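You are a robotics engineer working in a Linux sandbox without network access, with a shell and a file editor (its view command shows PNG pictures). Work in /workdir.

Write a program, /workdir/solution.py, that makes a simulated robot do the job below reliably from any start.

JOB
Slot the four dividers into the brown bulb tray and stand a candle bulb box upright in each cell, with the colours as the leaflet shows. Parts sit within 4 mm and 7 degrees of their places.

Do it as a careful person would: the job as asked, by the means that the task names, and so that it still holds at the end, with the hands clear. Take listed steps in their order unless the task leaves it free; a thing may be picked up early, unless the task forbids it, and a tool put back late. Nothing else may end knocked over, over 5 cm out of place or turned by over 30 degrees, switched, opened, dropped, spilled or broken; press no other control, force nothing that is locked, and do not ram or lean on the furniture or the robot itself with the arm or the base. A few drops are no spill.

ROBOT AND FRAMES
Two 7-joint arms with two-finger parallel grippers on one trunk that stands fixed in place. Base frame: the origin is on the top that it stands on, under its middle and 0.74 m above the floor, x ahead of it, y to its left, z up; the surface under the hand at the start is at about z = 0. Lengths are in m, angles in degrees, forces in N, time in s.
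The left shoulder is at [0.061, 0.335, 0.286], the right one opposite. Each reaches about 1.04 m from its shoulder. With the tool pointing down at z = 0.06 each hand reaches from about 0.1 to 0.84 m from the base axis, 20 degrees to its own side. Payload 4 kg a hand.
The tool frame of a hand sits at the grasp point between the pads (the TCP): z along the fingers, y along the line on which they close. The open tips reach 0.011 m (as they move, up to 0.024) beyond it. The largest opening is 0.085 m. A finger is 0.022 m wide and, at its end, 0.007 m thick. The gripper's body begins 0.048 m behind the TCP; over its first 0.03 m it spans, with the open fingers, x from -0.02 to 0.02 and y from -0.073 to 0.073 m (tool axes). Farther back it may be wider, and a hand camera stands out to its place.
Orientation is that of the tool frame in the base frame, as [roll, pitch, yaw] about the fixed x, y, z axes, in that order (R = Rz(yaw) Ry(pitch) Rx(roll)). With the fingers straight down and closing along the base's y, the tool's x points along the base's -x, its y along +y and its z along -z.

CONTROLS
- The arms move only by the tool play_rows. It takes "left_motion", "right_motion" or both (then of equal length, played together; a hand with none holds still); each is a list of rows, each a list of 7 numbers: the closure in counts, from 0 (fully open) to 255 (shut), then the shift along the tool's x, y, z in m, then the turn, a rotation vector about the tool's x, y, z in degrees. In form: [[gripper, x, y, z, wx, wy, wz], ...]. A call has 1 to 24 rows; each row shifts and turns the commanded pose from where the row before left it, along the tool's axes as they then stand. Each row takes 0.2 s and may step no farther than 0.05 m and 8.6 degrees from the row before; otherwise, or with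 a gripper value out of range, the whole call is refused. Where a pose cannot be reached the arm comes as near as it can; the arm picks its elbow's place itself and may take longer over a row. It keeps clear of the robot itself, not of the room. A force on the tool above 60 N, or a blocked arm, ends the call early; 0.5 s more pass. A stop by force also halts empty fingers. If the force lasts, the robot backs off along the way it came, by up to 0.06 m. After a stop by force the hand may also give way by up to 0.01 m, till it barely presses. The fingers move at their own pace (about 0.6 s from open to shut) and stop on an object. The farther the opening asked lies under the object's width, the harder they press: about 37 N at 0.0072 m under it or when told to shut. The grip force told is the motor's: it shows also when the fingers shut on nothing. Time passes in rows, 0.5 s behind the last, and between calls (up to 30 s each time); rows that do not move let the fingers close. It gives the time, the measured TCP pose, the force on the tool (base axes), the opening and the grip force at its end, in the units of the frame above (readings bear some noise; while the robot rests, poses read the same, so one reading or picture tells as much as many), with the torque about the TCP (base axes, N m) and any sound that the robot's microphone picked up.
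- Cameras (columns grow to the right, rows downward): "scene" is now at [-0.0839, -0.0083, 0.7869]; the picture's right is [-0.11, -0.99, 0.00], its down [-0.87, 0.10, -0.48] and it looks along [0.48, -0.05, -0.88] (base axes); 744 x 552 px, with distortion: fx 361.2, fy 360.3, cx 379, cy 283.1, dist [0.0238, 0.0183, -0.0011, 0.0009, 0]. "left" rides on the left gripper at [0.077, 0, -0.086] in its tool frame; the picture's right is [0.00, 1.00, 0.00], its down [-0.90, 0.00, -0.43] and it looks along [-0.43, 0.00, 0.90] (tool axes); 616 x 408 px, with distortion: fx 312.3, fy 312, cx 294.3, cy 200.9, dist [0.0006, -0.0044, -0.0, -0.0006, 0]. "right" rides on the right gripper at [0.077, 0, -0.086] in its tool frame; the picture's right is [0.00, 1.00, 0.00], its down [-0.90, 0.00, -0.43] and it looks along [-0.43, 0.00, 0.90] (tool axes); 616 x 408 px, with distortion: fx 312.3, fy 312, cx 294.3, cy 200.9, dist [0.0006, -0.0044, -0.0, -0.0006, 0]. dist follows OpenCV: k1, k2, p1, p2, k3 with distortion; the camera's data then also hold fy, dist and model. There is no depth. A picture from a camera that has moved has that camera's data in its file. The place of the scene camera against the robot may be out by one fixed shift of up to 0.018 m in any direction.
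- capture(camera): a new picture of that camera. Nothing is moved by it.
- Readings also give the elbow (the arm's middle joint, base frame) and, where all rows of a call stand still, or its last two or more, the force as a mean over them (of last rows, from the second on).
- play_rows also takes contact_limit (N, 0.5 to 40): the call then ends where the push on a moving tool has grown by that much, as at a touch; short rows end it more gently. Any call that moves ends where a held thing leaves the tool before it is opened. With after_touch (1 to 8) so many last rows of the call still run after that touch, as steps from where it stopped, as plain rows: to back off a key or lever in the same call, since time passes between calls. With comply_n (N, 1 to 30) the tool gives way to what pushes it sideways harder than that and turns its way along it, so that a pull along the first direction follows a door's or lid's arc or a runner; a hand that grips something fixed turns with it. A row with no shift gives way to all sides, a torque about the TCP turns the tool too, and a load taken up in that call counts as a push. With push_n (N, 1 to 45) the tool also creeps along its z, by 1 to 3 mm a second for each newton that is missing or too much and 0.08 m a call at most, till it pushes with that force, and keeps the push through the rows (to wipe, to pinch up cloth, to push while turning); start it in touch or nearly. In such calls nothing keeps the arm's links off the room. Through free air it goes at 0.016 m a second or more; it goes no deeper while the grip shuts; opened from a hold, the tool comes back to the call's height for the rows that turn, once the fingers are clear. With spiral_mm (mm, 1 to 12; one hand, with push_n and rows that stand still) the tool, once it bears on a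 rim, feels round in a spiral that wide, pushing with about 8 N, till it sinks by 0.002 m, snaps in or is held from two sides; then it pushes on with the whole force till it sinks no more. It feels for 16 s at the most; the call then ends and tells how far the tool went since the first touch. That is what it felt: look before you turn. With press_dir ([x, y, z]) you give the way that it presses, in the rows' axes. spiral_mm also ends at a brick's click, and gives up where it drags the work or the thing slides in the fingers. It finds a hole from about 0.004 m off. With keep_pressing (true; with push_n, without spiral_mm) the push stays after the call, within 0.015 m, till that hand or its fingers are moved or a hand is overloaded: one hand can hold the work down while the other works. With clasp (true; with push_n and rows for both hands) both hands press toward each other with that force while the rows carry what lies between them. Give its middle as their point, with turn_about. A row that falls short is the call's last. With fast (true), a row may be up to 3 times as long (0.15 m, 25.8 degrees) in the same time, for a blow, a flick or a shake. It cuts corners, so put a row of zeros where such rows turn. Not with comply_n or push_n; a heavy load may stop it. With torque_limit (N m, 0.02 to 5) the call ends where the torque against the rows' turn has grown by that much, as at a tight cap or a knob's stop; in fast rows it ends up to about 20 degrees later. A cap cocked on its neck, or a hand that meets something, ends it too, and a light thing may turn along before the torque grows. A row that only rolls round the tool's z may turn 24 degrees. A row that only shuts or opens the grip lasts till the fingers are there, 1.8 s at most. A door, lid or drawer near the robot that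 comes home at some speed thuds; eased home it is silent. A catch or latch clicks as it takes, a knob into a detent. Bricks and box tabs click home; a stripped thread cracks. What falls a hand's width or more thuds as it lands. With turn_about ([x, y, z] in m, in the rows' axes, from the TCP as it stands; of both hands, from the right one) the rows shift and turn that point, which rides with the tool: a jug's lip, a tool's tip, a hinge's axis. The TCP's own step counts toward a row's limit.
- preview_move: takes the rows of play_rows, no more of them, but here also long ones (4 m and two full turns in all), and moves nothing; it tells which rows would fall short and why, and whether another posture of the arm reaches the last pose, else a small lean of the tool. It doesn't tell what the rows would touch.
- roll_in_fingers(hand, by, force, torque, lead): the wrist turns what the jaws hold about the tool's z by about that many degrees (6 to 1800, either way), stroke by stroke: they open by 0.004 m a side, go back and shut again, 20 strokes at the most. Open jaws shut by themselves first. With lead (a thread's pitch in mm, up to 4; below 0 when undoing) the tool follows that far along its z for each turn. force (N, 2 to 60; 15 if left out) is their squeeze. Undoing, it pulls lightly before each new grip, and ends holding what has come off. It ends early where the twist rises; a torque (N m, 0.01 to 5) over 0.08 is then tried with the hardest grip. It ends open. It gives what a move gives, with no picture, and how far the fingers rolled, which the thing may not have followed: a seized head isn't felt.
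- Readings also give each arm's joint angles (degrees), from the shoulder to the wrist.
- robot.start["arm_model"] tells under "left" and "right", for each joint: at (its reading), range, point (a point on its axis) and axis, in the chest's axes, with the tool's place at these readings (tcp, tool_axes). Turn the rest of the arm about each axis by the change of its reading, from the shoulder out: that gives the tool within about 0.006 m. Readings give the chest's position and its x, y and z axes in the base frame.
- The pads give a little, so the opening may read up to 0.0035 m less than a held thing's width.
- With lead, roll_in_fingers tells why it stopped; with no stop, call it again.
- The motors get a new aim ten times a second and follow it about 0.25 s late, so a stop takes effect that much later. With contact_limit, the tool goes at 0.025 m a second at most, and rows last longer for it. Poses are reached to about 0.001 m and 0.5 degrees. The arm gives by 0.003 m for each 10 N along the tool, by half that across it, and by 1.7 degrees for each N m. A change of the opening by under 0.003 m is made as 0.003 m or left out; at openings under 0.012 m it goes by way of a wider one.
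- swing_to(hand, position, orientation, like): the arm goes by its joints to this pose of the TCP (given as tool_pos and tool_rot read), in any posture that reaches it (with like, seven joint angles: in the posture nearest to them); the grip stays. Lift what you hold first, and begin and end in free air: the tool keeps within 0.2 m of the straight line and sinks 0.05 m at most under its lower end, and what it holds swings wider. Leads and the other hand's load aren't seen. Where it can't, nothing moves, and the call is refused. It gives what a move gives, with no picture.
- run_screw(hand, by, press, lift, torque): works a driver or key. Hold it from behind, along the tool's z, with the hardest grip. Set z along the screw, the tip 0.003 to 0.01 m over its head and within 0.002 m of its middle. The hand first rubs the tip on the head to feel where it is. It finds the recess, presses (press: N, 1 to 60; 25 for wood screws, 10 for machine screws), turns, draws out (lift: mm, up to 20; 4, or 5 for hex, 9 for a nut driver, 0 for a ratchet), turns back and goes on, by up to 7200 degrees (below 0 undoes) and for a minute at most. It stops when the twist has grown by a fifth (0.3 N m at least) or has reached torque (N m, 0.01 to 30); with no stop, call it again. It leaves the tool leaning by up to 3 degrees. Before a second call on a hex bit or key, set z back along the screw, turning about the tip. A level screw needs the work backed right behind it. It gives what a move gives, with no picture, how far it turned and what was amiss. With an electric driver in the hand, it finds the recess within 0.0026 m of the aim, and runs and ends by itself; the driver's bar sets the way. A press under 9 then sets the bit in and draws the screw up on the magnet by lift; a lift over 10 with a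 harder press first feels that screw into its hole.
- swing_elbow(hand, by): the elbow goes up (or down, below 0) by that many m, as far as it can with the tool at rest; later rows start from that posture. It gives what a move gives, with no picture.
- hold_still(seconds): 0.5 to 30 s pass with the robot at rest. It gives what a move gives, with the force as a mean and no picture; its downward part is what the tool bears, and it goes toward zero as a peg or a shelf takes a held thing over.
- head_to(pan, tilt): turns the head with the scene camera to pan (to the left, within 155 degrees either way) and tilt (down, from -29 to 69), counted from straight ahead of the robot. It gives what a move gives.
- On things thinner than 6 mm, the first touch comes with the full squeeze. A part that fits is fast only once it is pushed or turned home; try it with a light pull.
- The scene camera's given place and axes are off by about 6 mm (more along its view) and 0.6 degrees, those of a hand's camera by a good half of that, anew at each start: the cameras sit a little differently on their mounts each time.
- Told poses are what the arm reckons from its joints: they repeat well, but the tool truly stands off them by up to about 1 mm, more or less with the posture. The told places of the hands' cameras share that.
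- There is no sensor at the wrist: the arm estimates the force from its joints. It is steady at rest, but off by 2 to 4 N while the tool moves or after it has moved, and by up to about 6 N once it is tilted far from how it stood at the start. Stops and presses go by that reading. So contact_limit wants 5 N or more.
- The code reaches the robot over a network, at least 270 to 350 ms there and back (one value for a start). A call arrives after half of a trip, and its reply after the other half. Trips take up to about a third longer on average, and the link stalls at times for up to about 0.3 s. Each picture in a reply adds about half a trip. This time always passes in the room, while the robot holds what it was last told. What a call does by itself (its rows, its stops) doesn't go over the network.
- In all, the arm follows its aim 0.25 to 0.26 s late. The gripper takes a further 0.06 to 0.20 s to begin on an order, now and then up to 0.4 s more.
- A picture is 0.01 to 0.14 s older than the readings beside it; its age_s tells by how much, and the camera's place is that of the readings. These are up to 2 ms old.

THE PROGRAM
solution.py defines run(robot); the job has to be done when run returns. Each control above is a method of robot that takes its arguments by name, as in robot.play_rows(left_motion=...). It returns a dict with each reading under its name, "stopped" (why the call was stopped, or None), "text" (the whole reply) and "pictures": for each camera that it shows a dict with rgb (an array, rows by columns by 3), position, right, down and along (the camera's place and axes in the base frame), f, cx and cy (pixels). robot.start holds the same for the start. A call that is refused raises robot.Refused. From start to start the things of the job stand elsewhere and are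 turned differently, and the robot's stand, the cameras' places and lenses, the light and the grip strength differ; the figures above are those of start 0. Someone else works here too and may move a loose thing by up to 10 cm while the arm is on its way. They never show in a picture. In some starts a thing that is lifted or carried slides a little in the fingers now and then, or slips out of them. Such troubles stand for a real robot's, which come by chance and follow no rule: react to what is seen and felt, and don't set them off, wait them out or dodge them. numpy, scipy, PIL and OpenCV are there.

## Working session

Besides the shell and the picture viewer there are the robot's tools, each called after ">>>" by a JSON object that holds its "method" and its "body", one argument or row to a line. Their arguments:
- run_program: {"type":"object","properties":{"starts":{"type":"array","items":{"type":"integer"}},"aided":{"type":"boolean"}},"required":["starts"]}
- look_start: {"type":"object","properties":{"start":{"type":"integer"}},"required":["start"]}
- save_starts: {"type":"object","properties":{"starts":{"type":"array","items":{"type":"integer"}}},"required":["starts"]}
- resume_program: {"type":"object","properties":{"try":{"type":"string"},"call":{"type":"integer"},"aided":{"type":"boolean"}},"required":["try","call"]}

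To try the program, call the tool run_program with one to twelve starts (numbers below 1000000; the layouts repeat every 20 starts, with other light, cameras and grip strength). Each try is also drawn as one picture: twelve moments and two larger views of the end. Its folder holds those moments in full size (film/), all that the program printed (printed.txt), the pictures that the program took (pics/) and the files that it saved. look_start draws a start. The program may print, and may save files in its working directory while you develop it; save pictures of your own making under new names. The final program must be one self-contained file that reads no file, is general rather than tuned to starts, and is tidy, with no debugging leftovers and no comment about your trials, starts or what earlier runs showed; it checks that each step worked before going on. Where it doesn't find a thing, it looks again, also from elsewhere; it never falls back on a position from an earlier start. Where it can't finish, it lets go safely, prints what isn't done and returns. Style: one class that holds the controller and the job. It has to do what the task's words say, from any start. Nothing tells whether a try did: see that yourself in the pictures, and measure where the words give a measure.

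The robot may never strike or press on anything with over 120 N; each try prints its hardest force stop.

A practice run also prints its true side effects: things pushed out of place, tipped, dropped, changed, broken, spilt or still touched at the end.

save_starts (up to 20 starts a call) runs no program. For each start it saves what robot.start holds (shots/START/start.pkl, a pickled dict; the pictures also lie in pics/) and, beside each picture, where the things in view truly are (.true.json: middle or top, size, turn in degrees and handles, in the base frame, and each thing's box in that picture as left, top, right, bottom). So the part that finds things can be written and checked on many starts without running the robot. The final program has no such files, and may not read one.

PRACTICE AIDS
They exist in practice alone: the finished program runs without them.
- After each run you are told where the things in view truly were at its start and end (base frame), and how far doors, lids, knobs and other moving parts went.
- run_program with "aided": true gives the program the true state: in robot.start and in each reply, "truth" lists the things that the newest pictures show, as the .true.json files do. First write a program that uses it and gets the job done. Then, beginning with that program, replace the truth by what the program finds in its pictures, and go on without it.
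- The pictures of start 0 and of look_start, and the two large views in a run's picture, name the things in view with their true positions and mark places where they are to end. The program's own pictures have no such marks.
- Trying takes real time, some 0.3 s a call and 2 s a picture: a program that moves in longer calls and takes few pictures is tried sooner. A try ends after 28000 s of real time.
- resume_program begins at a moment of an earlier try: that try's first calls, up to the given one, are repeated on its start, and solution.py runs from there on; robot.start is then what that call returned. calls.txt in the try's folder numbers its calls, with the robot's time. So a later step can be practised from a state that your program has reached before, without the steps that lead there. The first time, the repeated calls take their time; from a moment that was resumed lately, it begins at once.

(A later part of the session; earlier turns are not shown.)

```bash
cd /workdir && cat src/10_init.py src/20_arm.py src/30_move.py src/40_see.py
```

```text
class BulbTrayJob:
    """The controller of both arms and the job that they do."""

    def __init__(self, robot):
        self.robot = robot
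        self.readings = robot.start
        self.arms = {hand: self.read_arm_model(hand) for hand in HANDS}
        self.aim = {hand: self.tool(hand) for hand in HANDS}
        self.opening = {hand: FULL_OPENING for hand in HANDS}
        self.closure = {hand: 0 for hand in HANDS}
        self.squeeze = {hand: 0.0035 for hand in HANDS}
        self.load = {hand: None for hand in HANDS}
        self.mounts = {"scene": np.eye(4), "left": CAMERA_MOUNT, "right": CAMERA_MOUNT}
        self.casts = {camera: [] for camera in self.mounts}
        self.wall = self.arms["right"].shoulder[1] - 0.15
        self.tray = self.rack = self.leaflet = None
        self.pattern = {}
        self.boxes, self.dividers, self.seated = [], [], {}
        self.unseen = np.ones(BENCH.shape[:2])
    # ------------------------------------------------------------------ arm model

    def read_arm_model(self, hand):
        start = self.robot.start
        model = start["arm_model"][hand]
        chest = pose(start["chest position"], np.array(start["chest axes"]).T)
        points, axes = apply(chest, model["point"]), unit(np.array(model["axis"]) @ chest[:3, :3].T)
        tool_axes = Rotation.from_matrix(np.array(model["tool_axes"]).T).as_matrix()
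        tool = chest @ pose(model["tcp"], tool_axes)
        links = [UP, points[3] - points[1], points[5] - points[3], tool[:3, 2]]
        signs = np.ones(7)
        signs[::2] = [np.sign(axis @ link) for axis, link in zip(axes[::2], links)]
        return Record(at=np.radians(model["at"]), limits=np.radians(model["range"]), points=points,
                      axes=axes, tool=tool, signs=signs,
                      shoulder=np.r_[points[0, :2], points[1, 2]])

    def forward(self, hand, joints):
        """Tool poses, joint points and joint axes for rows of joint angles."""
        arm = self.arms[hand]
        turn, shift = np.tile(np.eye(3), (len(joints), 1, 1)), np.zeros((len(joints), 3))
        points, axes = [], []
        for i, (point, axis) in enumerate(zip(arm.points, arm.axes)):
            points.append(turn @ point + shift)
            axes.append(turn @ axis)
            turn = turn @ spin(axis, joints[:, i] - arm.at[i])
            shift = points[-1] - turn @ point
        tools = np.tile(np.eye(4), (len(joints), 1, 1))
        tools[:, :3, :3], tools[:, :3, 3] = turn, shift
        return tools @ arm.tool, np.stack(points, 1), np.stack(axes, 1)

    def track(self, hand, joints, goals, steps=4):
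        """The least change of each posture that brings the tool to its goal, and whether it does."""
        goals = np.broadcast_to(goals, (len(joints), 4, 4))
        for _ in range(steps):
            tools, points, axes = self.forward(hand, joints)
            turn = goals[:, :3, :3] @ tools[:, :3, :3].swapaxes(1, 2)
            error = np.c_[goals[:, :3, 3] - tools[:, :3, 3], Rotation.from_matrix(turn).as_rotvec()]
            jacobian = np.concatenate([np.cross(axes, tools[:, None, :3, 3] - points), axes], 2)
            normal = jacobian.swapaxes(1, 2) @ jacobian + 1e-5 * np.eye(6)
            change = (jacobian @ np.linalg.solve(normal, error[..., None]))[..., 0]
            joints = joints + np.clip(change, -0.3, 0.3)
        return joints, np.abs(error).max(1) < 0.002

    def postures(self, hand, goal):
        """Elbow-up postures for a tool pose, and how far the elbow is swung aside in each."""
        arm = self.arms[hand]
        swivel = np.radians([0, 10, -10, 20, -20, 35, -35, 50, -50])
        span = goal[:3, 3] - WRIST_TO_TCP * goal[:3, 2] - arm.shoulder
        reach = np.linalg.norm(span)
        if not 0.2 < reach < UPPER_ARM + FOREARM - 0.01:
            return np.zeros((0, 7)), np.zeros(0)
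        along = (reach ** 2 + UPPER_ARM ** 2 - FOREARM ** 2) / (2 * reach)
        aside = spin(unit(span), swivel) @ unit(UP - span * span[2] / reach ** 2)
        elbow = along * unit(span) + np.sqrt(UPPER_ARM ** 2 - along ** 2) * aside
        upper, hinge = unit(elbow), unit(np.cross(elbow, span))
        shoulder = np.stack([np.cross(hinge, upper), hinge, upper], 2)
        bend = np.arccos(np.sum(upper * unit(span - elbow), 1))
        wrist = (shoulder @ spin((0, 1, 0), bend)).swapaxes(1, 2) @ goal[:3, :3]
        first, last = roll_pitch_roll(shoulder), roll_pitch_roll(wrist)
        twisted = np.abs(first[:, 2]) > np.pi / 2
        first[twisted] = first[twisted] * [1, -1, 1] + [np.pi, 0, np.pi]
        angles = np.c_[first, bend, last + [0, 0, np.pi]]
        joints, reached = self.track(hand, wrapped(angles * arm.signs), goal, steps=6)
        return wrapped(joints[reached]), swivel[reached]

    def joint_room(self, hand, joints):
        """The least angle that is left to any joint's limit."""
        low, high = self.arms[hand].limits.T
        room = np.minimum(joints - low, high - joints)
        return (room - np.radians([5, 5, 5, 2, 5, 3, 10])).min(-1)

    # ------------------------------------------------------------------ clearance

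    def hand_spheres(self, opening, load=None):
        """Spheres (x, y, z, radius) in the tool frame that cover the hand and what it holds."""
        tip, pad = tip_reach(opening), opening / 2
        side = [(x, pad + 0.007, tip - z, 0.008) for x in (-0.005, 0.005) for z in (0.007, 0.019, 0.031)]
        side += [(0, pad + 0.014, tip - 0.052, 0.018), (0, 0.04 + pad / 2.3, -0.048, 0.02),
                 (0, 0.05, -0.072, 0.02), (0.058, 0.022, -0.15, 0.03)]
        spheres = side + [(x, -y, z, r) for x, y, z, r in side]
        spheres += [(0, 0, -0.072, 0.028), (-0.04, 0, -0.1, 0.027), (0.082, 0, -0.096, 0.022),
                    (0.05, 0, -0.11, 0.015)]
        spheres += [(0, 0, -z, 0.042) for z in np.arange(0.12, 0.27, 0.035)]
        if load is not None:
            radius = max(load.size.min() / 2, 0.008) * 1.2
            grid = [np.linspace(-1, 1, int(s / 0.03) + 1) * (s / 2 - 0.008) * (s > 0.04) for s in load.size]
            spheres += [(*p, radius) for p in apply(load.in_hand, list(itertools.product(*grid)))]
        return np.array(spheres)

    def body_spheres(self, hand, joints, opening, load=None):
        """Centres and radii of the spheres of the hand, forearm and upper arm, in that order."""
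        tools, points, _ = self.forward(hand, joints)
        spheres = self.hand_spheres(opening, load)
        centres = [spheres[:, :3] @ tools[:, :3, :3].swapaxes(1, 2) + tools[:, None, :3, 3]]
        radii = [spheres[:, 3]]
        for near, far, count, radius in ((5, 3, 8, 0.058), (3, 1, 10, 0.062)):
            share = np.linspace(0, 1, count)[:, None]
            centres.append(points[:, None, near] * (1 - share) + points[:, None, far] * share)
            radii.append(np.full(count, radius))
        return np.concatenate(centres, 1), np.concatenate(radii), len(spheres)

    def obstacles(self, ignore=()):
        """Blocks (pose, size) that stand for the room, the mast and the things on the bench."""
        blocks = [(pose((0.3, 0, -0.5)), (3, 4, 1)),
                  (pose((0, self.wall - 0.5, 0)), (4, 1.04, 4)),
                  (pose((0, 0, 0.05)), (0.15, 0.065, 0.1)), (pose((0, 0, 0.03)), (0.1, 0.1, 0.06)),
                  (pose((-0.04, 0, 0.42), (0, -0.13, 0)), (0.08, 0.06, 0.7)),
                  (pose((-0.09, 0, 0.8)), (0.2, 0.2, 0.15))]
        if self.leaflet is not None:
            blocks.append((self.leaflet @ SHEET_POSE @ pose((0.035, 0, 0.15)), (0.08, SHEET[0] + 0.02, 0.31)))
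            blocks.append((self.leaflet @ pose((0.16, 0, 0.13)), (0.08, SHEET[0] + 0.02, 0.28)))
        if self.tray is not None and "tray" not in ignore:
            blocks.append((self.tray @ pose((0, 0, TRAY[2] / 2)), TRAY))
            blocks.append((self.tray @ pose((0, 0, 0.012)), (*BOARD[:2], 0.024)))
        if self.rack is not None and "rack" not in ignore:
            blocks.append((self.rack @ pose((0, 0, RACK[2] / 2)), RACK))
        return blocks + blocks_of([*self.boxes, *self.dividers, *self.seated.values()], ignore)

    def clearance(self, hand, joints, opening, load=None, ignore=()):
        """The least gap between the arm and anything else, for each row of joint angles."""
        centres, radii, in_hand = self.body_spheres(hand, joints, opening, load)
        gaps = np.full(len(joints), np.inf)
        for frame, size in self.obstacles(ignore):
            beyond = np.abs(apply(inverse(frame), centres)) - np.asarray(size) / 2
            distance = np.linalg.norm(np.maximum(beyond, 0), axis=2) + np.minimum(beyond.max(2), 0)
            gaps = np.minimum(gaps, (distance - radii).min(1))
        for arm in self.arms.values():
            offset = centres[:, :in_hand] - arm.shoulder
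            offset[..., 2] = np.maximum(offset[..., 2], 0)
            girth = np.where(centres[:, :in_hand, 2] > 0.17, 0.075, 0.052)
            gaps = np.minimum(gaps, (np.linalg.norm(offset, axis=2) - girth - radii[:in_hand]).min(1))
        own_upper_arm = centres[:, :in_hand, None] - centres[:, None, -10:]
        gaps = np.minimum(gaps, (np.linalg.norm(own_upper_arm, axis=3).min(2) - 0.06 - radii[:in_hand]).min(1))
        other = self.other(hand)
        others, sizes, _ = self.body_spheres(other, self.joints(other)[None], self.opening[other],
                                             self.load[other])
        apart = np.linalg.norm(centres[:, :, None] - others[0], axis=3) - radii[:, None] - sizes
        return np.minimum(gaps, apart.min((1, 2)) - 0.02)

    def plan(self, hand, path, opening, load=None, ignore=(), least_gap=0.0):
        """The best posture at the first of these tool poses from which the arm can follow them all.

        Gives its joints, the least gap on the way and a cost, or None.
        """
        joints, swivel = self.postures(hand, path[-1])
        good = np.ones(len(joints), bool)
        gaps, room = np.full(len(joints), np.inf), np.full(len(joints), np.inf)
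        for goal in self.waypoints(path[::-1], 0.025):
            if not good.any():
                return None
            joints, reached = self.track(hand, joints, goal)
            room = np.minimum(room, self.joint_room(hand, joints))
            gaps = np.minimum(gaps, self.clearance(hand, joints, opening, load, ignore))
            good &= reached & (room > 0) & (gaps > least_gap)
        if not good.any():
            return None
        travel = np.abs(joints - self.joints(hand)).max(1)
        cost = (0.6 * np.abs(swivel) + 0.08 * travel + 100 * np.maximum(0.012 - gaps, 0)
                + 15 * np.maximum(0.04 - gaps, 0) + 3 * np.maximum(0.1 - room, 0))
        best = np.argmin(np.where(good, cost, np.inf))
        return Record(hand=hand, joints=joints[best], path=path, gap=gaps[best], cost=cost[best])

    @staticmethod
    def waypoints(path, step, turn_step=0.14):
        """Poses along straight lines through the path, no farther apart than the steps."""
        points = [path[0]]
        for a, b in zip(path, path[1:]):
            shift, turn = b[:3, 3] - a[:3, 3], turn_of(inverse(a) @ b)
            count = int(max(np.linalg.norm(shift) / step, np.linalg.norm(turn) / turn_step)) + 1
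            points += [shifted(a @ pose(turn=turn * i / count), shift * i / count)
                       for i in range(1, count + 1)]
        return points

    def route(self, hand, goal):
        """Postures through which the arm can swing to a goal posture, well above the boxes, or None."""
        ends = np.array([self.joints(hand), goal])
        opening, load = self.opening[hand], self.load[hand]

        def margins(way):
            centres, radii, _ = self.body_spheres(hand, way, opening, load)
            return np.c_[self.clearance(hand, way, opening, load), (centres[..., 2] - radii).min(1)]

        needed = np.minimum((0.02, BOX[2] + 0.015), margins(ends).min(0) - 0.003)
        tools = self.forward(hand, ends)[0]
        inward = (self.arms[hand].shoulder + [0.25, 0, 0] - tools[:, :3, 3]) * [1, 1, 0]
        stops = [np.radians([round_base, shoulder, 0, elbow, 0, 180 - shoulder - elbow, roll])
                 for round_base in range(-160, 161, 40) for shoulder, elbow in ((-20, 105), (-10, 130))
                 for roll in (-90, 90)]
        for rise, ways in itertools.product((0.06, 0.15), (UP + inward, -tools[:, :3, 2])):
            raised = [shifted(tool, rise * way) for tool, way in zip(tools, ways)]
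            stops += list(self.track(hand, ends, raised, 8)[0])
        stops = np.array(stops)
        stops = np.vstack([ends, stops[(self.joint_room(hand, stops) > 0) & (margins(stops) >= needed).all(1)]])
        travel = np.abs(stops[:, None] - stops).max(2)
        lengths, cleared = travel + 0.3, set()
        for _ in range(120):
            before, way = csgraph.dijkstra(lengths, indices=0, return_predecessors=True)[1], [1]
            if before[1] < 0:
                break
            while way[0] != 0:
                way.insert(0, before[way[0]])
            for a, b in sorted(set(zip(way, way[1:])) - cleared, key=min):
                if (margins(np.linspace(stops[a], stops[b], int(travel[a, b] / 0.06) + 2)) < needed).any():
                    lengths[a, b] = lengths[b, a] = 0
                    break
                cleared.add((a, b))
            else:
                return stops[way[1:]]
        return None

    def best_plan(self, plans):
        """The cheapest of the plans to whose start the arm can swing, or None."""
        for plan in sorted(filter(None, plans), key=lambda plan: plan.cost)[:6]:
            plan.route = self.route(plan.hand, plan.joints)
            if plan.route is not None:
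                return plan
        return None

    def way_is_clear(self, hand, path, ignore):
        """Whether the arm can follow the tool poses from the posture that it is in."""
        joints = self.joints(hand)[None]
        for goal in self.waypoints([self.aim[hand], *path], 0.025):
            joints, reached = self.track(hand, joints, goal)
            if not reached[0] or self.clearance(hand, joints, self.opening[hand], None, ignore)[0] < -0.002:
                return False
        return True
    # ------------------------------------------------------------------ moving

    @staticmethod
    def other(hand):
        return HANDS[1 - HANDS.index(hand)]

    def tool(self, hand):
        turn = Rotation.from_euler("xyz", self.readings[f"{hand}_tool_rot"], degrees=True)
        return pose(self.readings[f"{hand}_tool_pos"], turn.as_matrix())

    def joints(self, hand):
        return np.radians(self.readings[f"{hand}_joint angles"])

    def take_reply(self, hand, reply, aim):
        """Notes a move's readings; gives the reason for which it stopped early, or None."""
        self.readings = reply
        load = self.load[hand]
        if load and ("left the tool" in (reply["stopped"] or "") or reply[f"{hand}_grasp_force"] < 2
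                     or reply[f"{hand}_grip_width"] < CARD / 3):
            self.load[hand], self.aim[hand] = None, self.tool(hand)
            raise Trouble(f"the {load.kind} part slipped out of the fingers")
        astray = np.linalg.norm(self.tool(hand)[:3, 3] - aim[:3, 3]) > 0.004
        self.aim[hand] = self.tool(hand) if reply["stopped"] or astray else aim
        return reply["stopped"] or ("fell short" if astray else None)

    def move(self, hand, *path, step=0.025, **options):
        """Moves the tool along straight lines; gives the reason for an early stop, or None."""
        points = self.waypoints([self.aim[hand], *path], step)
        for first in range(0, len(points) - 1, 24):
            part = points[first:first + 25]
            changes = [inverse(a) @ b for a, b in zip(part, part[1:])]
            rows = [[self.closure[hand], *c[:3, 3].tolist(), *np.degrees(turn_of(c)).tolist()]
                    for c in changes]
            reply = self.robot.play_rows(**{f"{hand}_motion": rows}, **options)
            stop = self.take_reply(hand, reply, part[-1])
            if stop:
                return stop
        return None

    def grip(self, hand, opening):
        """Drives the fingers to an opening; gives the opening that they reach."""
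        closure = int(round(255 * (1 - opening / FULL_OPENING)))
        if closure != self.closure[hand]:
            self.closure[hand] = closure
            reply = self.robot.play_rows(**{f"{hand}_motion": [[closure, 0, 0, 0, 0, 0, 0]] * 2})
            self.take_reply(hand, reply, self.aim[hand])
        self.opening[hand] = self.readings[f"{hand}_grip_width"]
        return self.opening[hand]

    def move_fully(self, hand, *path, **options):
        stop = self.move(hand, *path, **options)
        if stop:
            raise Trouble(f"the {hand} hand did not get there ({stop})")

    def swing(self, plan):
        """Swings an arm to the start of a plan, in pieces short enough to keep to the checked way."""
        hand = plan.hand
        for stop in plan.route:
            start = self.joints(hand)
            pieces = int((np.abs(stop - start) / np.radians([50, 40, 50, 50, 60, 50, 150])).max()) + 1
            for joints in np.linspace(start, stop, pieces + 1)[1:]:
                tool = self.forward(hand, joints[None])[0][0]
                angles = Rotation.from_matrix(tool[:3, :3]).as_euler("xyz", degrees=True)
                try:
                    reply = self.robot.swing_to(hand=hand, position=tool[:3, 3].tolist(),
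                                                orientation=angles.tolist(),
                                                like=np.degrees(joints).tolist())
                except self.robot.Refused as refusal:
                    raise Trouble(f"the {hand} arm cannot swing: {refusal}") from None
                reason = self.take_reply(hand, reply, tool)
                if reason:
                    raise Trouble(f"the {hand} arm stopped: {reason}")

    def park(self, hand):
        """Takes the hand up and to its own side, out of the other's way."""
        shoulder = self.arms[hand].shoulder
        place = np.array([shoulder[0] + 0.27, shoulder[1] * (1.15 if hand == "left" else 1.0), 0.38])
        if np.linalg.norm(self.tool(hand)[:3, 3] - place) > 0.02:
            plan = self.best_plan(self.plan(hand, [tool_down(place, facing)], self.opening[hand], self.load[hand])
                                  for facing in np.radians([-90, -40, 40, 90, 180]))
            if plan is None:
                raise Trouble(f"the {hand} arm has no clear way to its waiting place")
            self.swing(plan)
    # ------------------------------------------------------------------ looking

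    def look(self, camera):
        """Takes a picture; gives it balanced, with its camera's pose and colour maps."""
        picture = self.robot.capture(camera=camera)["pictures"][camera]
        image, lens = undistorted(picture)
        cast, brightness = bench_grey(image)
        self.casts[camera].append(cast)
        image /= np.float32(np.median(self.casts[camera], 0) * brightness)
        if camera == "scene":
            axes = np.array([picture["right"], picture["down"], picture["along"]]).T
            carrier = pose(picture["position"], Rotation.from_matrix(axes).as_matrix())
        else:
            carrier = self.tool(camera)
        view = Record(camera=camera, image=image, lens=lens, carrier=carrier,
                      pose=carrier @ self.mounts[camera], colours=colour_maps(image))
        view.nearness = self.robot_nearness(view)
        view.nearness[undistorted(dict(picture, rgb=picture["rgb"] | 255))[0][..., 0] < 250] = 1e3
        return view

    def look_at(self, hand, target, distance, facings=ALL_ROUND, leans=(0, 20, 35)):
        """Swings the hand to where its camera has a free view of a point, and looks.

        The leans, in degrees, are tried in their order.
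        """
        self.park(self.other(hand))
        gaze = CAMERA_MOUNT[:3, 3] + distance * unit(np.array([-0.23, 0, 1]))
        columns = [standing((0.1, 0.1, 0.35), 0, *arm.shoulder[:2]) for arm in self.arms.values()]
        screens = columns + [block for block in self.obstacles() if block[0][2, 3] > BOX[2]]
        for lean in np.radians(leans):
            goals = [tool_down(target, facing, lean) @ pose(-gaze) for facing in facings]
            plan = self.best_plan(self.plan(hand, [goal], self.opening[hand], least_gap=0.02) for goal in goals
                                  if goal[2, 3] > BOX[2] + 0.04 and unblocked(goal @ CAMERA_MOUNT, target, screens))
            if plan:
                self.swing(plan)
                return self.look(hand)
        raise Trouble(f"the {hand} hand gets no view of {np.round(target, 2)}")

    def overview(self, pan=-10, tilt=66):
        """A picture from the head with both arms out of the way."""
        for hand in HANDS:
            self.park(hand)
        self.readings = self.robot.head_to(pan=pan, tilt=tilt)
        return self.look("scene")

    def robot_nearness(self, view):
        """For each pixel that an arm covers, one over its depth; zero elsewhere."""
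        nearness = np.zeros(view.image.shape[:2], np.float32)
        spheres = []
        for hand in HANDS:
            centres, radii, in_hand = self.body_spheres(hand, self.joints(hand)[None], self.opening[hand])
            column = self.arms[hand].shoulder * np.linspace([1, 1, 0.1], [1, 1, 1], 7)
            spheres += list(zip(centres[0], radii))[in_hand if hand == view.camera else 0:]
            spheres += [(centre, 0.05) for centre in column]
        spheres = [(apply(inverse(view.pose), centre)[2], centre, radius) for centre, radius in spheres]
        for depth, centre, radius in sorted(spheres, key=lambda sphere: -sphere[0]):
            if depth > 1.5 * radius:
                cv2.circle(nearness, np.int32(project(view, centre)), int(view.lens[0, 0] * radius / depth),
                           1 / depth, -1)
        if view.camera in HANDS:
            fingers = self.finger_blocks(view.camera, -1) + self.finger_blocks(view.camera, 1)
            nearness[silhouette(view, placed(view.carrier, fingers)) > 0] = 1 / 0.125
        return nearness

    def finger_blocks(self, hand, side):
        """Blocks in the tool frame that cover a finger as its camera sees it."""
        pad, tip = self.opening[hand] / 2, tip_reach(self.opening[hand])
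        return [(pose((0, side * (pad + 0.005), tip - 0.022)), (0.024, 0.01, 0.042)),
                (pose((0, side * (pad + 0.012), tip - 0.046)), (0.022, 0.02, 0.03)),
                (pose((0, side * (pad + 0.028), tip - 0.058)), (0.03, 0.045, 0.014))]

    def calibrate(self, camera, sightings, slack):
        """Corrects a camera's mount so that all its sightings agree.

        A sighting is a thing's pose and a fit of that thing; together the things may shift
        by about `slack`. Gives that shift.
        """
        spread = np.array([0.006] * 3 + [0.01] * 3 + [slack, slack, 5 * slack])
        centre = sightings[0][0]

        def corrected(amounts):
            change = amounts * spread
            return (self.mounts[camera] @ pose(change[:3], change[3:6]),
                    centre @ upright(change[6], change[7], 0, change[8]) @ inverse(centre))

        def misfit(amounts):
            mount, shift = corrected(amounts)
            errors = [0.3 * amounts]
            for frame, found in sightings:
                for part in found.parts:
                    view = Record(pose=part.view.carrier @ mount, lens=part.view.lens)
                    offsets = project(view, apply(shift @ frame, part.points)) - part.pixels
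                    errors.append(np.sum(offsets * part.normals, 1) * np.sqrt(part.weights))
            return np.concatenate(errors)

        amounts = np.zeros(9)
        for scale in (4.0, 0.7):
            amounts = optimize.least_squares(misfit, amounts, loss="cauchy", f_scale=scale).x
        self.mounts[camera], shift = corrected(amounts)
        for part in (part for _, found in sightings for part in found.parts):
            part.view.pose = part.view.carrier @ self.mounts[camera]
        return shift
```

```bash
cd /workdir && cat src/45_find.py src/50_handle.py
```

```text
    # ------------------------------------------------------------------ finding the things

    def screens(self, *but):
        """Blocks for the known things that can hide something from a camera."""
        return ([*placed(self.leaflet, LEAFLET_SHAPE.blocks), *placed(self.tray, [standing(TRAY)] * ("tray" not in but))]
                + blocks_of([*self.boxes, *self.dividers, *self.seated.values()], but))

    def find_fixtures(self):
        """Finds the leaflet and the tray from the head; gives the view and their fits in it."""
        for pan, tilt in ((-10, 66), (10, 58), (-25, 58), (0, 69)):
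            view = self.overview(pan, tilt)
            leaflet = find_leaflet(view)
            if leaflet is None:
                continue
            for score, frame in find_brown(view, TRAY_SHAPE, placed(leaflet, LEAFLET_SHAPE.blocks))[:1]:
                board = fit([view], BOARD_SHAPE, upright(*frame[:3, 3], wrapped(heading(frame), np.pi)),
                            (0.005, 0.005, 0, 0, 0, 0.06))
                if score > 0.6 and board.support > 0.3:
                    self.leaflet, self.tray = leaflet, board.pose
                    self.wall = self.tray[1, 3] - WALL_BESIDE_TRAY
                    return view, board, fit([view], LEAFLET_SHAPE, leaflet, (0.003, 0.003, 0.003, 0, 0, 0.02))
        raise Trouble("the tray and its leaflet are not in sight")

    def calibrate_hand(self, hand):
        """Looks at the tray from all sides to learn where it and the hand's camera really are."""
        views = []
        for distance, facing, leans in ((0.32, 0, (0, 15)), (0.21, 0, (0, 15)), (0.21, -90, (0, 15, -10)),
                                        (0.21, 180, (0, -12)), (0.21, 90, (0, 15, -10)), (0.24, 90, (28, -20)),
                                        (0.24, -90, (28, -20))):
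            with contextlib.suppress(Trouble):
                views.append(self.look_at(hand, apply(self.tray, 0.04 * UP), distance,
                                          np.radians([facing - 15, facing, facing + 15]), leans))
        for scale in (1.0, 0.25):
            freedom, fits = scale * np.array([0.004, 0.004, 0.005, 0.01, 0.01, 0.012]), []
            for view in views:
                matched = match_silhouette(view, view.colours["brown"], TRAY_SHAPE.blocks, [self.tray], 0.04)[1]
                fits.append(max((fit([view], MOUNTED_TRAY_SHAPE, start, freedom, self.screens("tray"))
                                 for start in (self.tray, matched)), key=lambda found: found.support))
            sightings = [(self.tray, found) for found in fits if found.support > 0.5]
            if len(sightings) < 3:
                raise Trouble(f"the {hand} camera does not see the tray well enough")
            shift = self.calibrate(hand, sightings, 0.02)
            self.tray, self.leaflet = shift @ self.tray, shift @ self.leaflet
        return views

    def read_leaflet(self, overview):
        """Reads the colour of each cell from the leaflet's picture of the tray from above."""
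        spots = PANEL[:, None] + apply(SHEET_POSE, CORNERS[:4] * 0.014) - SHEET_POSE[:3, 3]

        def votes(view):
            sheet = fit([view], LEAFLET_SHAPE, self.leaflet, (0.005, 0.005, 0, 0, 0, 0.02))
            points = apply(sheet.pose, spots)
            seen = in_sight(view, points, blocks_of(self.boxes)) & (sheet.support > 0.4)
            shares = [sample(view.colours[colour], project(view, points)) * seen for colour in COLOURS]
            return np.mean(shares, 2).T

        tally = votes(overview)
        for side in (0, 0.5, -0.5):
            with contextlib.suppress(Trouble):
                facings = heading(self.leaflet) + side + np.array([-0.15, 0, 0.15])
                tally += votes(self.look_at("right", apply(self.leaflet, PANEL.mean(0)), 0.27, facings, (20, 8)))
            second, first = np.sort(tally, 1)[:, -2:].T
            if (first - second > 0.8).all():
                break
        if (first - second < 0.4).any():
            raise Trouble("the colours on the leaflet cannot be made out")
        self.pattern = {cell: COLOURS[best] for cell, best in zip(CELLS, tally.argmax(1))}

    def open_bench(self, points, margin=0.0):
        """Which points are where a loose thing can stand, at least the margin away from the fixtures."""
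        free = points[..., 1] > self.wall + BOX[0] / 2 + margin
        for frame, size in ((self.tray, BOARD), (self.leaflet @ pose((0.2, 0, 0)), (0.4, SHEET[0]))):
            free &= (np.abs(apply(inverse(frame), points)[..., :2]) - np.divide(size[:2], 2)).max(-1) > margin
        for foot in (np.zeros(3), *(arm.shoulder for arm in self.arms.values())):
            free &= np.linalg.norm((points - foot)[..., :2], axis=-1) > 0.055 + margin
        return free & (points[..., 1] < BENCH[..., 1].max())

    def note_boxes(self, view):
        """Brings the list of loose boxes, and the map of what no picture has shown, up to date."""
        for box in list(self.boxes):
            seen, filled = colour_cover(view, box.kind, box.pose, self.screens(box))
            box.age += 1
            if seen > 0.6 and filled < 0.25:
                self.forget(box)
        fixed = self.screens(*self.boxes)
        for found in find_boxes(view, fixed, blocks_of(self.seated.values())):
            same = [box for box in self.boxes if apart(box.pose, found.pose) < 0.036]
            if not same and self.open_bench(found.pose[:3, 3]):
                self.boxes.append(found)
            elif same:
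                moved = apart(same[0].pose, found.pose) > 0.008 and found.doubt < 1.5
                if moved or found.doubt < min(same[0].doubt * 1.1 ** same[0].age, max(same[0].doubt, 3)):
                    vars(same[0]).update(vars(found))
        shown = in_sight(view, BENCH[:, :, None] + CORNERS * BOX + [0, 0, 0.06], self.screens()).all(2)
        near = np.linalg.norm(BENCH - view.pose[:3, 3], axis=2) < 0.55
        self.unseen[shown] *= np.where(near, 0.1, 0.3)[shown]

    def forget(self, thing):
        self.boxes = [box for box in self.boxes if box is not thing]
        self.dividers = [divider for divider in self.dividers if divider is not thing]

    def missing_boxes(self):
        """The colours of the boxes that the empty cells need and that no picture has shown clearly."""
        wanted = Counter(colour for cell, colour in self.pattern.items() if cell not in self.seated)
        return wanted - Counter(box.kind for box in self.boxes if box.doubt < 6)

    def search_bench(self):
        """Looks at the least known parts of the bench, one after another, until no box is missing."""
        for _ in range(14):
            if not self.missing_boxes():
                return
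            from_tray = np.linalg.norm(BENCH - apply(self.tray, (-0.05, -0.15, 0)), axis=2)
            interest = self.unseen * self.open_bench(BENCH) * np.exp(-(from_tray / 0.4) ** 2)
            best = np.unravel_index(np.argmax(interest * ndimage.gaussian_filter(interest, 2.5)), interest.shape)
            self.unseen[np.linalg.norm(BENCH - BENCH[best], axis=2) < 0.035] *= 0.5
            with contextlib.suppress(Trouble):
                self.note_boxes(self.look_at("right", BENCH[best] + 0.05 * UP, 0.33))

    def find_rack(self, hand):
        """Finds the rack from the head, checks it from close by, and finds the dividers in it."""
        self.rack, self.dividers = None, []
        for pan in (-10, 15):
            view = self.overview(pan)
            hidden = self.screens() + placed(self.tray, [standing(BOARD + 0.02)])
            candidates = [(score - 0.7 * apart(frame, self.tray), frame)
                          for score, frame in find_brown(view, RACK_SHAPE, hidden) if score > 0.35]
            for _, frame in sorted(candidates, key=lambda candidate: -candidate[0])[:3]:
                facings = heading(frame) + np.array([0, np.pi])
                view = self.look_at(hand, apply(frame, 0.03 * UP), 0.27, facings, (0, 15, -12))
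                turned = [frame @ upright(0, 0, 0, yaw) for yaw in np.linspace(-0.2, 0.2, 7)]
                start = match_silhouette(view, view.colours["brown"], RACK_SHAPE.blocks, turned, 0.04)[1]
                found = fit([view], RACK_SHAPE, start, (0.004, 0.004, 0, 0, 0, 0.05), self.screens())
                if found.support > 0.45:
                    self.rack = found.pose
                    return self.find_dividers(hand, view)
        raise Trouble("the divider rack is not in sight")

    def find_dividers(self, hand, from_above):
        """Finds what stands in each slot of the rack, from above and from the side."""
        facings = heading(self.rack) + np.radians([90, -90, 65, -65, 115, -115])
        views = [from_above, self.look_at(hand, apply(self.rack, 0.04 * UP), 0.25, facings, (20, 10, 0))]
        self.rack = fit(views, RACK_SHAPE, self.rack, (0.002, 0.002, 0, 0, 0, 0.02), self.screens()).pose
        hidden = self.screens() + placed(self.rack, RACK_SHAPE.blocks)
        for slot in RACK_SLOTS:
            middle = self.rack @ pose((0, slot, RACK_FLOOR + DIVIDER_HEIGHT / 2))
            for kind, shape in DIVIDER_SHAPES.items():
                found = fit(views, shape, middle, (0.004, 0.0012, 0, 0.015, 0, 0.012), hidden)
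                if fit(views, shape.top, found.pose, (0, 0.0005, 0, 0, 0, 0.005), hidden).support > 0.5:
                    self.dividers.append(Record(kind=kind, pose=found.pose, size=shape.size))
                    break

    # ------------------------------------------------------------------ picking up and setting down

    def plan_grasp(self, hand, choices, opening, fits_on=lambda grasp: True):
        """The best way to take a thing, or None. A choice is (extra cost, thing, grasp in its frame)."""
        self.park(self.other(hand))
        self.grip(hand, opening)
        best = None
        for extra, group in itertools.groupby(sorted(choices, key=lambda c: c[0]), lambda c: c[0]):
            if best and extra > best.cost:
                break
            plans = [best]
            for _, thing, grasp in group:
                goal = thing.pose @ grasp
                load = Record(in_hand=inverse(grasp), size=thing.size)
                plan = self.plan(hand, [shifted(goal, 0.1 * UP), goal], opening, ignore=[thing])
                if thing.kind in COLOURS and (plan is None or plan.gap < 0.01):
                    hover = shifted(goal, 0.04 * UP - 0.09 * goal[:3, 2])
                    if self.plan(hand, [hover, shifted(goal, 0.03 * UP)], opening, load, [thing]):
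                        plan = self.plan(hand, [hover, goal], opening, ignore=[thing]) or plan
                if plan and fits_on(grasp):
                    plan.cost, plan.thing, plan.grasp = plan.cost + extra, thing, grasp
                    plans.append(plan)
            best = self.best_plan(plans)
        return best

    def pick_up(self, plan, locate, close):
        """Takes a thing, looking at it twice on the way down in case it has been moved."""
        hand, thing, views = plan.hand, plan.thing, []
        opening, retreat = self.opening[hand], plan.path[0][:3, 3] - plan.path[1][:3, 3]
        self.swing(plan)
        try:
            for share in (0.45, 0.0):
                views.append(self.look(hand))
                locate(thing, views)
                goal = thing.pose @ plan.grasp
                if not self.way_is_clear(hand, [shifted(goal, share * retreat), goal], [thing]):
                    raise Trouble("something is in the hand's way")
                self.move_fully(hand, shifted(goal, share * retreat), step=0.015, contact_limit=8)
            close(hand)
        except Trouble:
            self.grip(hand, opening)
            self.move(hand, plan.path[0])
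            raise
        thing.in_hand = inverse(self.tool(hand)) @ thing.pose
        thing.in_hand[1, 3] = 0
        self.forget(thing)
        self.load[hand] = thing
        self.move_fully(hand, shifted(goal, 0.03 * UP), shifted(goal, retreat + 0.025 * UP))

    def plan_drop_off(self, hand, in_hand, targets, opening, ignore, short=0.0):
        """Plans for lowering a held thing to each of the targets, or to some way short of them."""
        plans = []
        for target in targets:
            goal = target @ inverse(in_hand)
            plan = self.plan(hand, [shifted(goal, 0.115 * UP), shifted(goal, short * UP)], opening, ignore=ignore)
            if plan:
                plan.target = target
                plans.append(plan)
        return plans

    def carry_over(self, hand, targets, ignore, short=0.0):
        """Swings the load to above the target that suits the arm best; gives that target."""
        load = self.load[hand]
        plan = self.best_plan(self.plan_drop_off(hand, load.in_hand, targets, self.opening[hand], ignore, short))
        if plan is None:
            raise Trouble(f"the {hand} hand has no clear way for what it holds")
        self.swing(plan)
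        return plan.target

    def lower(self, hand, target, short=-0.003):
        """Lowers the load until it touches; gives how far above the target it then is."""
        goal = target @ inverse(self.load[hand].in_hand)
        self.move(hand, shifted(goal, short * UP), step=0.01, contact_limit=7)
        return self.tool(hand)[2, 3] - goal[2, 3]

    def let_go(self, hand, target, opening):
        """Opens the fingers and lifts them clear; gives the thing, now standing at the target."""
        thing, self.load[hand] = self.load[hand], None
        thing.pose = target
        self.grip(hand, opening)
        self.move_fully(hand, shifted(self.aim[hand], 0.07 * UP))
        return thing

    def press_home(self, hand, top):
        """Pushes gently with the shut fingers on a point of a part that stands too high."""
        self.grip(hand, 0)
        goal = pose(top + (tip_reach(0) - 0.002) * UP, self.aim[hand][:3, :3])
        self.move_fully(hand, shifted(goal, 0.07 * UP))
        self.move(hand, goal, step=0.01, contact_limit=12)
        self.move_fully(hand, shifted(goal, 0.07 * UP))

    def refit_tray(self, view, held):
        """Corrects the tray's pose by a view from the very posture in which the hand will work."""
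        found = fit([view], MOUNTED_TRAY_SHAPE, self.tray, (0.001, 0.001, 0, 0, 0, 0.005),
                    [*self.screens("tray"), (view.carrier @ held.in_hand, held.size + 0.004)])
        change = found.pose @ inverse(self.tray)
        if found.support < 0.5 or found.count < 12 or apart(found.pose, self.tray) > 0.003:
            return np.eye(4)
        self.tray = found.pose
        return change
```

```bash
cd /workdir && cat src/55_dividers.py src/60_boxes.py src/70_job.py
```

```text
    # ------------------------------------------------------------------ the dividers

    def slot_pose(self, slot):
        kind, place = SLOTS[slot]
        return self.tray @ upright(0, place * PITCH[1], TRAY_FLOOR + DIVIDER_HEIGHT / 2, np.pi / 2 * (kind == "long"))

    def locate_divider(self, divider, views):
        shape = DIVIDER_SHAPES[divider.kind]
        rack = fit(views[-1:], RACK_SHAPE, self.rack, (0.002, 0.002, 0, 0, 0, 0.02), self.screens())
        found = fit(views[-1:], shape.top, divider.pose, (0, 0.0015, 0, 0, 0, 0.015))
        if found.support < 0.4 or rack.support < 0.3 or apart(rack.pose, self.rack) > 0.004:
            raise Trouble(f"the {divider.kind} divider is no longer where it was")
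        divider.pose = upright(*found.pose[:3, 3], heading(found.pose))

    def grip_divider(self, hand):
        if not CARD / 2 < self.grip(hand, 0) < 2 * CARD:
            raise Trouble("the fingers did not close on a divider")

    def slot_divider(self, slot):
        """Takes a divider from the rack and slots it into the tray."""
        kind = SLOTS[slot][0]
        if not any(divider.kind == kind for divider in self.dividers):
            self.find_rack("left")
        aside = PITCH[0] / 2 * (kind == "short")
        choices = [(abs(lean) / 10, divider, upright(0, 0, 0, facing)
                    @ tool_down((aside, 0, 0.024), 0, np.radians(lean)) @ pose((0, 0, -0.0085)))
                   for divider in self.dividers if divider.kind == kind
                   for facing in (0, np.pi) for lean in (0, 15, -15, 25, -25, 35, -35)]
        targets = [self.slot_pose(slot) @ upright(0, 0, 0, turn) for turn in (0, np.pi)]
        ignore = ["tray", *self.seated.values()]
        for hand in HANDS:
            plan = self.plan_grasp(hand, choices, 0.02,
                                   lambda grasp: self.plan_drop_off(hand, inverse(grasp), targets, 0.014, ignore))
            if plan:
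                break
        else:
            raise Trouble(f"no {kind} divider can be taken")
        self.pick_up(plan, self.locate_divider, self.grip_divider)
        target = self.carry_over(hand, targets, ignore)
        target = self.refit_tray(self.look(hand), self.load[hand]) @ target
        for along, across in ((0, 0), (2.5, 0), (-2.5, 0), (0, 1.2), (0, -1.2), (5, 0), (-5, 0)):
            tried = target @ pose((along / 1000, across / 1000, 0))
            self.move_fully(hand, shifted(tried @ inverse(self.load[hand].in_hand), 0.075 * UP))
            if self.lower(hand, tried) < 0.014:
                self.seated[slot] = self.let_go(hand, target, 0.014)
                return
            self.move_fully(hand, shifted(self.aim[hand], 0.02 * UP))
        raise Trouble(f"the {slot} does not go in")

    def divider_error(self, views, slot):
        """How far a divider's top is above its place at the worst, or None if it is not there."""
        divider, place = self.seated[slot], self.slot_pose(slot)
        top = DIVIDER_SHAPES[divider.kind].top
        found = max((fit(views, top, shifted(place, rise * UP), (0, 0.001, 0.003, 0, 0.03, 0.03))
                     for rise in (0, 0.01, 0.02)), key=lambda found: found.support)
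        if found.support < 0.4 or apart(found.pose, place) > 0.004:
            return None
        divider.pose = found.pose
        return found.pose[2, 3] + abs(found.pose[2, 0]) * divider.size[0] / 2 - place[2, 3]

    def check_dividers(self, slots):
        """Looks at dividers from two sides, and presses home those that stand proud."""
        for _ in range(3):
            middle = apply(self.tray, TRAY[2] * UP)
            views = [self.look_at("left", middle, 0.18, np.radians(facings), (15, 5))
                     for facings in ((-45, -30, -60), (135, 150, 120))]
            errors = {slot: self.divider_error(views, slot) for slot in slots}
            for slot in slots:
                if errors[slot] is None:
                    del self.seated[slot]
                    raise Trouble(f"the {slot} is not in its place")
            proud = [slot for slot in slots if errors[slot] > 0.0035]
            if not proud:
                return
            for slot in proud:
                self.look_at("left", middle, 0.2, heading(self.slot_pose(slot)) + np.array([0, np.pi]), (0, 12))
                self.press_home("left", apply(self.slot_pose(slot), (0.02 * (slot == "long divider"), 0,
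                                                                     DIVIDER_HEIGHT / 2)))
        raise Trouble(f"the {proud[0]} stands proud")

    # ------------------------------------------------------------------ the boxes

    def cell_pose(self, cell):
        row, column = cell
        return self.tray @ pose(((0.5 - row) * PITCH[0], (column - 1.5) * PITCH[1], TRAY_FLOOR + BOX[2] / 2))

    def free_turns(self, cell):
        """The turns of a box at which the fingers on its sides keep clear of the neighbouring boxes."""
        row, column = cell
        across = (1 - row, column) not in self.seated
        along = not any((row, column + side) in self.seated for side in (-1, 1))
        return [0, np.pi] * along + [np.pi / 2, -np.pi / 2] * across

    def locate_box(self, box, views):
        expected = box.pose
        self.note_boxes(views[-1])
        found = fit_box(views[-1], box.kind, expected[:3, 3], self.screens(box))
        turn = wrapped(heading(found.pose) - heading(expected), np.pi / 2)
        if found.support < 0.45 or found.filled < 0.5:
            self.forget(box)
        if found.support < 0.45 or found.filled < 0.5 or apart(found.pose, expected) > (0.02, 0.004)[len(views) - 1]:
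            raise Trouble(f"the {box.kind} box is no longer where it was")
        start = upright(*found.pose[:3, 3], heading(expected) + turn)
        box.pose = fit(views, BOX_SHAPE, start, (0.001, 0.001, 0, 0, 0, 0.02), self.screens(box)).pose

    def grip_box(self, hand):
        """Closes the fingers until they hold the box firmly, well short of crushing it."""
        for attempt in range(4):
            if attempt:
                self.grip(hand, BOX[0] + 0.006)
            self.grip(hand, BOX[0] - 0.0008 - self.squeeze[hand])
            force = self.readings[f"{hand}_grasp_force"]
            if force < 2 or 9.5 < force < 14.5:
                break
            self.squeeze[hand] = np.clip(self.squeeze[hand] * 12 / force, 0.0015, self.squeeze[hand] + 0.0015)
        if force < 7:
            raise Trouble("the fingers did not close on a box")

    def take_box(self, boxes, depth, fits_on=lambda hand, grasp: True):
        """Takes one of the boxes by its top; gives the hand and whether it holds it straight from above."""
        choices = [(abs(lean) / 25 + 3 * (lean != 0), box, tool_down((0, 0, BOX[2] / 2 + 0.012 - depth), facing,
                                                                    np.radians(lean)) @ pose((0, 0, -0.0118)))
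                   for box in boxes for facing in ALL_ROUND[::2] for lean in (0, 12, 24, 32, 40, 52, 65, -24, -40)]
        for hand in ("right", "left"):
            plan = self.plan_grasp(hand, choices, 0.056)
            if plan:
                self.pick_up(plan, self.locate_box, self.grip_box)
                box = self.load[hand]
                box.in_hand = box.in_hand @ upright(0, 0, 0, np.arctan2(-plan.grasp[0, 1], plan.grasp[1, 1]))
                return hand, plan.grasp[2, 2] < -0.99
        return None, False

    def measure_hold(self, view, box):
        """Finds how the box sits in the fingers, since it may have slid."""
        found = max((fit([view], SQUEEZED_BOX_SHAPE, shifted(view.carrier @ box.in_hand, -sunk * UP),
                         (0.002, 0.0007, 0.004, 0.008, 0.03, 0.008)) for sunk in (0, 0.006, 0.012)),
                    key=lambda found: found.support)
        if found.support > 0.45:
            box.in_hand = inverse(view.carrier) @ found.pose

    def set_box_aside(self, hand):
        """Stands the held box on a free spot from which it can be taken straight from above."""
        spots = BENCH[self.open_bench(BENCH, 0.06) & (self.unseen < 0.35)]
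        others = [thing.pose[:3, 3] for thing in self.boxes] + [self.rack[:3, 3] + [0, -0.06, 0]]
        room = np.linalg.norm((spots[:, None] - others)[..., :2], axis=2).min(1)
        handy = np.linalg.norm(spots - self.arms["right"].shoulder * [1, 1, 0], axis=1)
        score = np.minimum(room, 0.12) - 0.3 * np.abs(handy - 0.33) - 0.05 * np.linalg.norm(spots - self.tray[:3, 3], axis=1)
        score -= 0.3 * np.maximum(np.linalg.norm(spots - self.arms[hand].shoulder * [1, 1, 0], axis=1) - 0.55, 0)
        best = spots[np.argsort(-score)[:12:3]]
        target = self.carry_over(hand, [upright(*spot[:2], BOX[2] / 2, yaw) for spot in best for yaw in ALL_ROUND], [])
        self.measure_hold(self.look(hand), self.load[hand])
        self.move_fully(hand, shifted(target @ inverse(self.load[hand].in_hand), 0.03 * UP), contact_limit=7)
        if self.lower(hand, target) > 0.012:
            raise Trouble("something is in the way of the box")
        self.boxes.append(self.let_go(hand, target, 0.056))

    def enter_cell(self, hand, target, sides):
        """Dips one lower corner of the box into its cell, nudges that corner out to the walls, and
        straightens the box as it goes down. Backs out and gives False if it is held up."""
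        side = np.round(target[:3, :3].T @ self.tray[:3, :3] @ np.r_[sides, 0])
        corner, tilt = (side - UP) * BOX / 2, np.cross(UP, side * 0.005 / BOX)
        path = [target @ pose(corner - side * inset + (TRAY[2] - TRAY_FLOOR - depth) * UP, tilt * tilted)
                @ pose(-corner) @ inverse(self.load[hand].in_hand)
                for inset, depth, tilted in ((0, -0.052, 0), (0, -0.036, 0), (0.0025, -0.008, 1), (0.0025, 0.002, 1),
                                             (-0.0012, 0.0045, 1), (-0.0002, 0.013, 1), (0, 0.025, 0))]
        if not (self.move(hand, *path[:3], step=0.005, contact_limit=7)
                or self.move(hand, *path[3:], step=0.002, contact_limit=10)):
            return True
        self.move_fully(hand, *[point for point in path[::-1] if point[2, 3] > self.tool(hand)[2, 3]], step=0.005)
        return False

    def stand_box(self, cell):
        """Takes a box of the cell's colour and stands it in the cell."""
        colour, turns = self.pattern[cell], self.free_turns(cell)
        depth = 0.028 if turns else 0.018
        for _ in range(3):
            self.search_bench()
            hand, straight = self.take_box([box for box in self.boxes if box.kind == colour], depth)
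            if hand is None:
                raise Trouble(f"no {colour} box can be taken")
            if straight and hand == "right":
                break
            self.set_box_aside(hand)
        else:
            raise Trouble(f"no {colour} box can be taken from above")
        targets = [self.cell_pose(cell) @ upright(0, 0, 0, turn) for turn in turns or ALL_ROUND[::2]]
        target = self.carry_over(hand, targets, ["tray", *self.seated.values()], 0 if turns else depth)
        row, column = cell
        inward = -1 if column == 3 else 1
        for sides in ((1 - 2 * row, inward), (1 - 2 * row, -inward), (2 * row - 1, inward), (2 * row - 1, -inward)):
            view = self.look(hand)
            self.measure_hold(view, self.load[hand])
            target = self.refit_tray(view, self.load[hand]) @ target
            if self.enter_cell(hand, target, sides):
                tips = apply(inverse(self.load[hand].in_hand), tip_reach(BOX[0]) * UP)[2]
                self.lower(hand, target, -0.003 if turns else BOX[2] / 2 - tips + 0.002)
                self.seated[cell] = self.let_go(hand, target, BOX[0] + 0.008)
                return self.check_box(hand, cell)
        raise Trouble(f"the {colour} box does not go into its cell")

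    def box_error(self, view, cell):
        """How far a box stands above the floor of its cell, or None if it is not there."""
        box, place = self.seated[cell], self.cell_pose(cell)
        found = max((fit([view], BOX_SHAPE, shifted(place, rise * UP), (0.0015, 0.0015, 0.005, 0, 0, 0.02),
                         self.screens(box)) for rise in (0, 0.012, 0.024)), key=lambda found: found.support)
        top = apply(found.pose, LATTICE[7::8] * (BOX - [0.008, 0.008, 0]))
        coloured = sample(view.colours[box.kind], project(view, top)[None]).mean()
        if found.support < 0.3 or coloured < 0.4 or apart(found.pose, place) > 0.005:
            return None
        return found.pose[2, 3] - place[2, 3]

    def check_box(self, hand, cell):
        """Looks at a box just placed, and presses it home if it stands proud."""
        for _ in range(3):
            error = self.box_error(self.look(hand), cell)
            if error is not None and error < 0.003:
                return
            self.press_home(hand, apply(self.cell_pose(cell), BOX[2] / 2 * UP))
            self.grip(hand, BOX[0] + 0.008)
        if error is None:
            del self.seated[cell]
        raise Trouble(f"the box in cell {cell} does not sit right")

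    # ------------------------------------------------------------------ the job

    def set_up(self):
        """Finds the tray, calibrates the cameras on it, reads the leaflet and finds the boxes."""
        overview, board, sheet = self.find_fixtures()
        views = self.calibrate_hand("right")
        self.leaflet = fit(views, LEAFLET_SHAPE, self.leaflet, (0.006, 0.006, 0, 0, 0, 0.02)).pose
        self.calibrate("scene", [(self.tray, board), (self.leaflet, sheet)], 1e-5)
        for view in (overview, *views):
            self.note_boxes(view)
        self.read_leaflet(overview)
        self.search_bench()
        self.calibrate_hand("left")

    def put_away(self, hand):
        """Sets down whatever the hand still holds, and lifts the hand clear."""
        load = self.load[hand]
        height = self.tool(hand)[2, 3]
        if height < 0.2:
            self.move(hand, shifted(self.aim[hand], (0.2 - height) * UP), contact_limit=12)
        if self.load[hand] is None:
            return
        if load.kind in COLOURS:
            self.set_box_aside(hand)
        else:
            target = self.carry_over(hand, [load.pose], ["rack"])
            if self.lower(hand, target) > 0.014:
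                raise Trouble("the divider does not go back into the rack")
            self.let_go(hand, target, 0.02)

    def persist(self, step, *details):
        """Does a step; after a mishap it frees the hands, looks at the bench again and retries."""
        for tries_left in range(5, -1, -1):
            try:
                return step(*details)
            except Trouble as trouble:
                if not tries_left:
                    raise
                print(f"Trying again: {trouble}")
            with contextlib.suppress(Trouble):
                for hand in HANDS:
                    self.put_away(hand)
                self.dividers = []
                self.unseen = np.maximum(self.unseen, 0.3)
                if self.pattern:
                    self.note_boxes(self.overview())

    def fit_dividers(self):
        """Slots in the long divider and then the short ones, checking each kind before going on."""
        for kind in DIVIDER_LENGTH:
            slots = [slot for slot in SLOTS if SLOTS[slot][0] == kind]
            for slot in slots:
                if slot not in self.seated:
                    self.persist(self.slot_divider, slot)
            self.check_dividers(slots)

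    def fill_cells(self):
        """Fills the back row and then the front row, and checks the full tray."""
        for cell in FILLING_ORDER:
            if cell not in self.seated:
                self.persist(self.stand_box, cell)

    def work(self):
        try:
            for hand in HANDS:
                self.move(hand, shifted(self.aim[hand], max(0.37 - self.aim[hand][2, 3], 0.01) * UP))
            self.persist(self.set_up)
            self.fit_dividers()
            self.fill_cells()
            print("Done: the dividers and the boxes are in the tray.")
        except (Trouble, self.robot.Refused) as trouble:
            undone = [slot for slot in SLOTS if slot not in self.seated]
            undone += [f"box {column + 1} of the {('back', 'front')[row]} row"
                       for row, column in CELLS if (row, column) not in self.seated]
            print(f"Stopped: {trouble}. Not done: {', '.join(undone) or 'the last check'}.")
        for hand in HANDS:
            with contextlib.suppress(Trouble, self.robot.Refused):
                self.put_away(hand)
                self.park(hand)


def run(robot):
    BulbTrayJob(robot).work()
```

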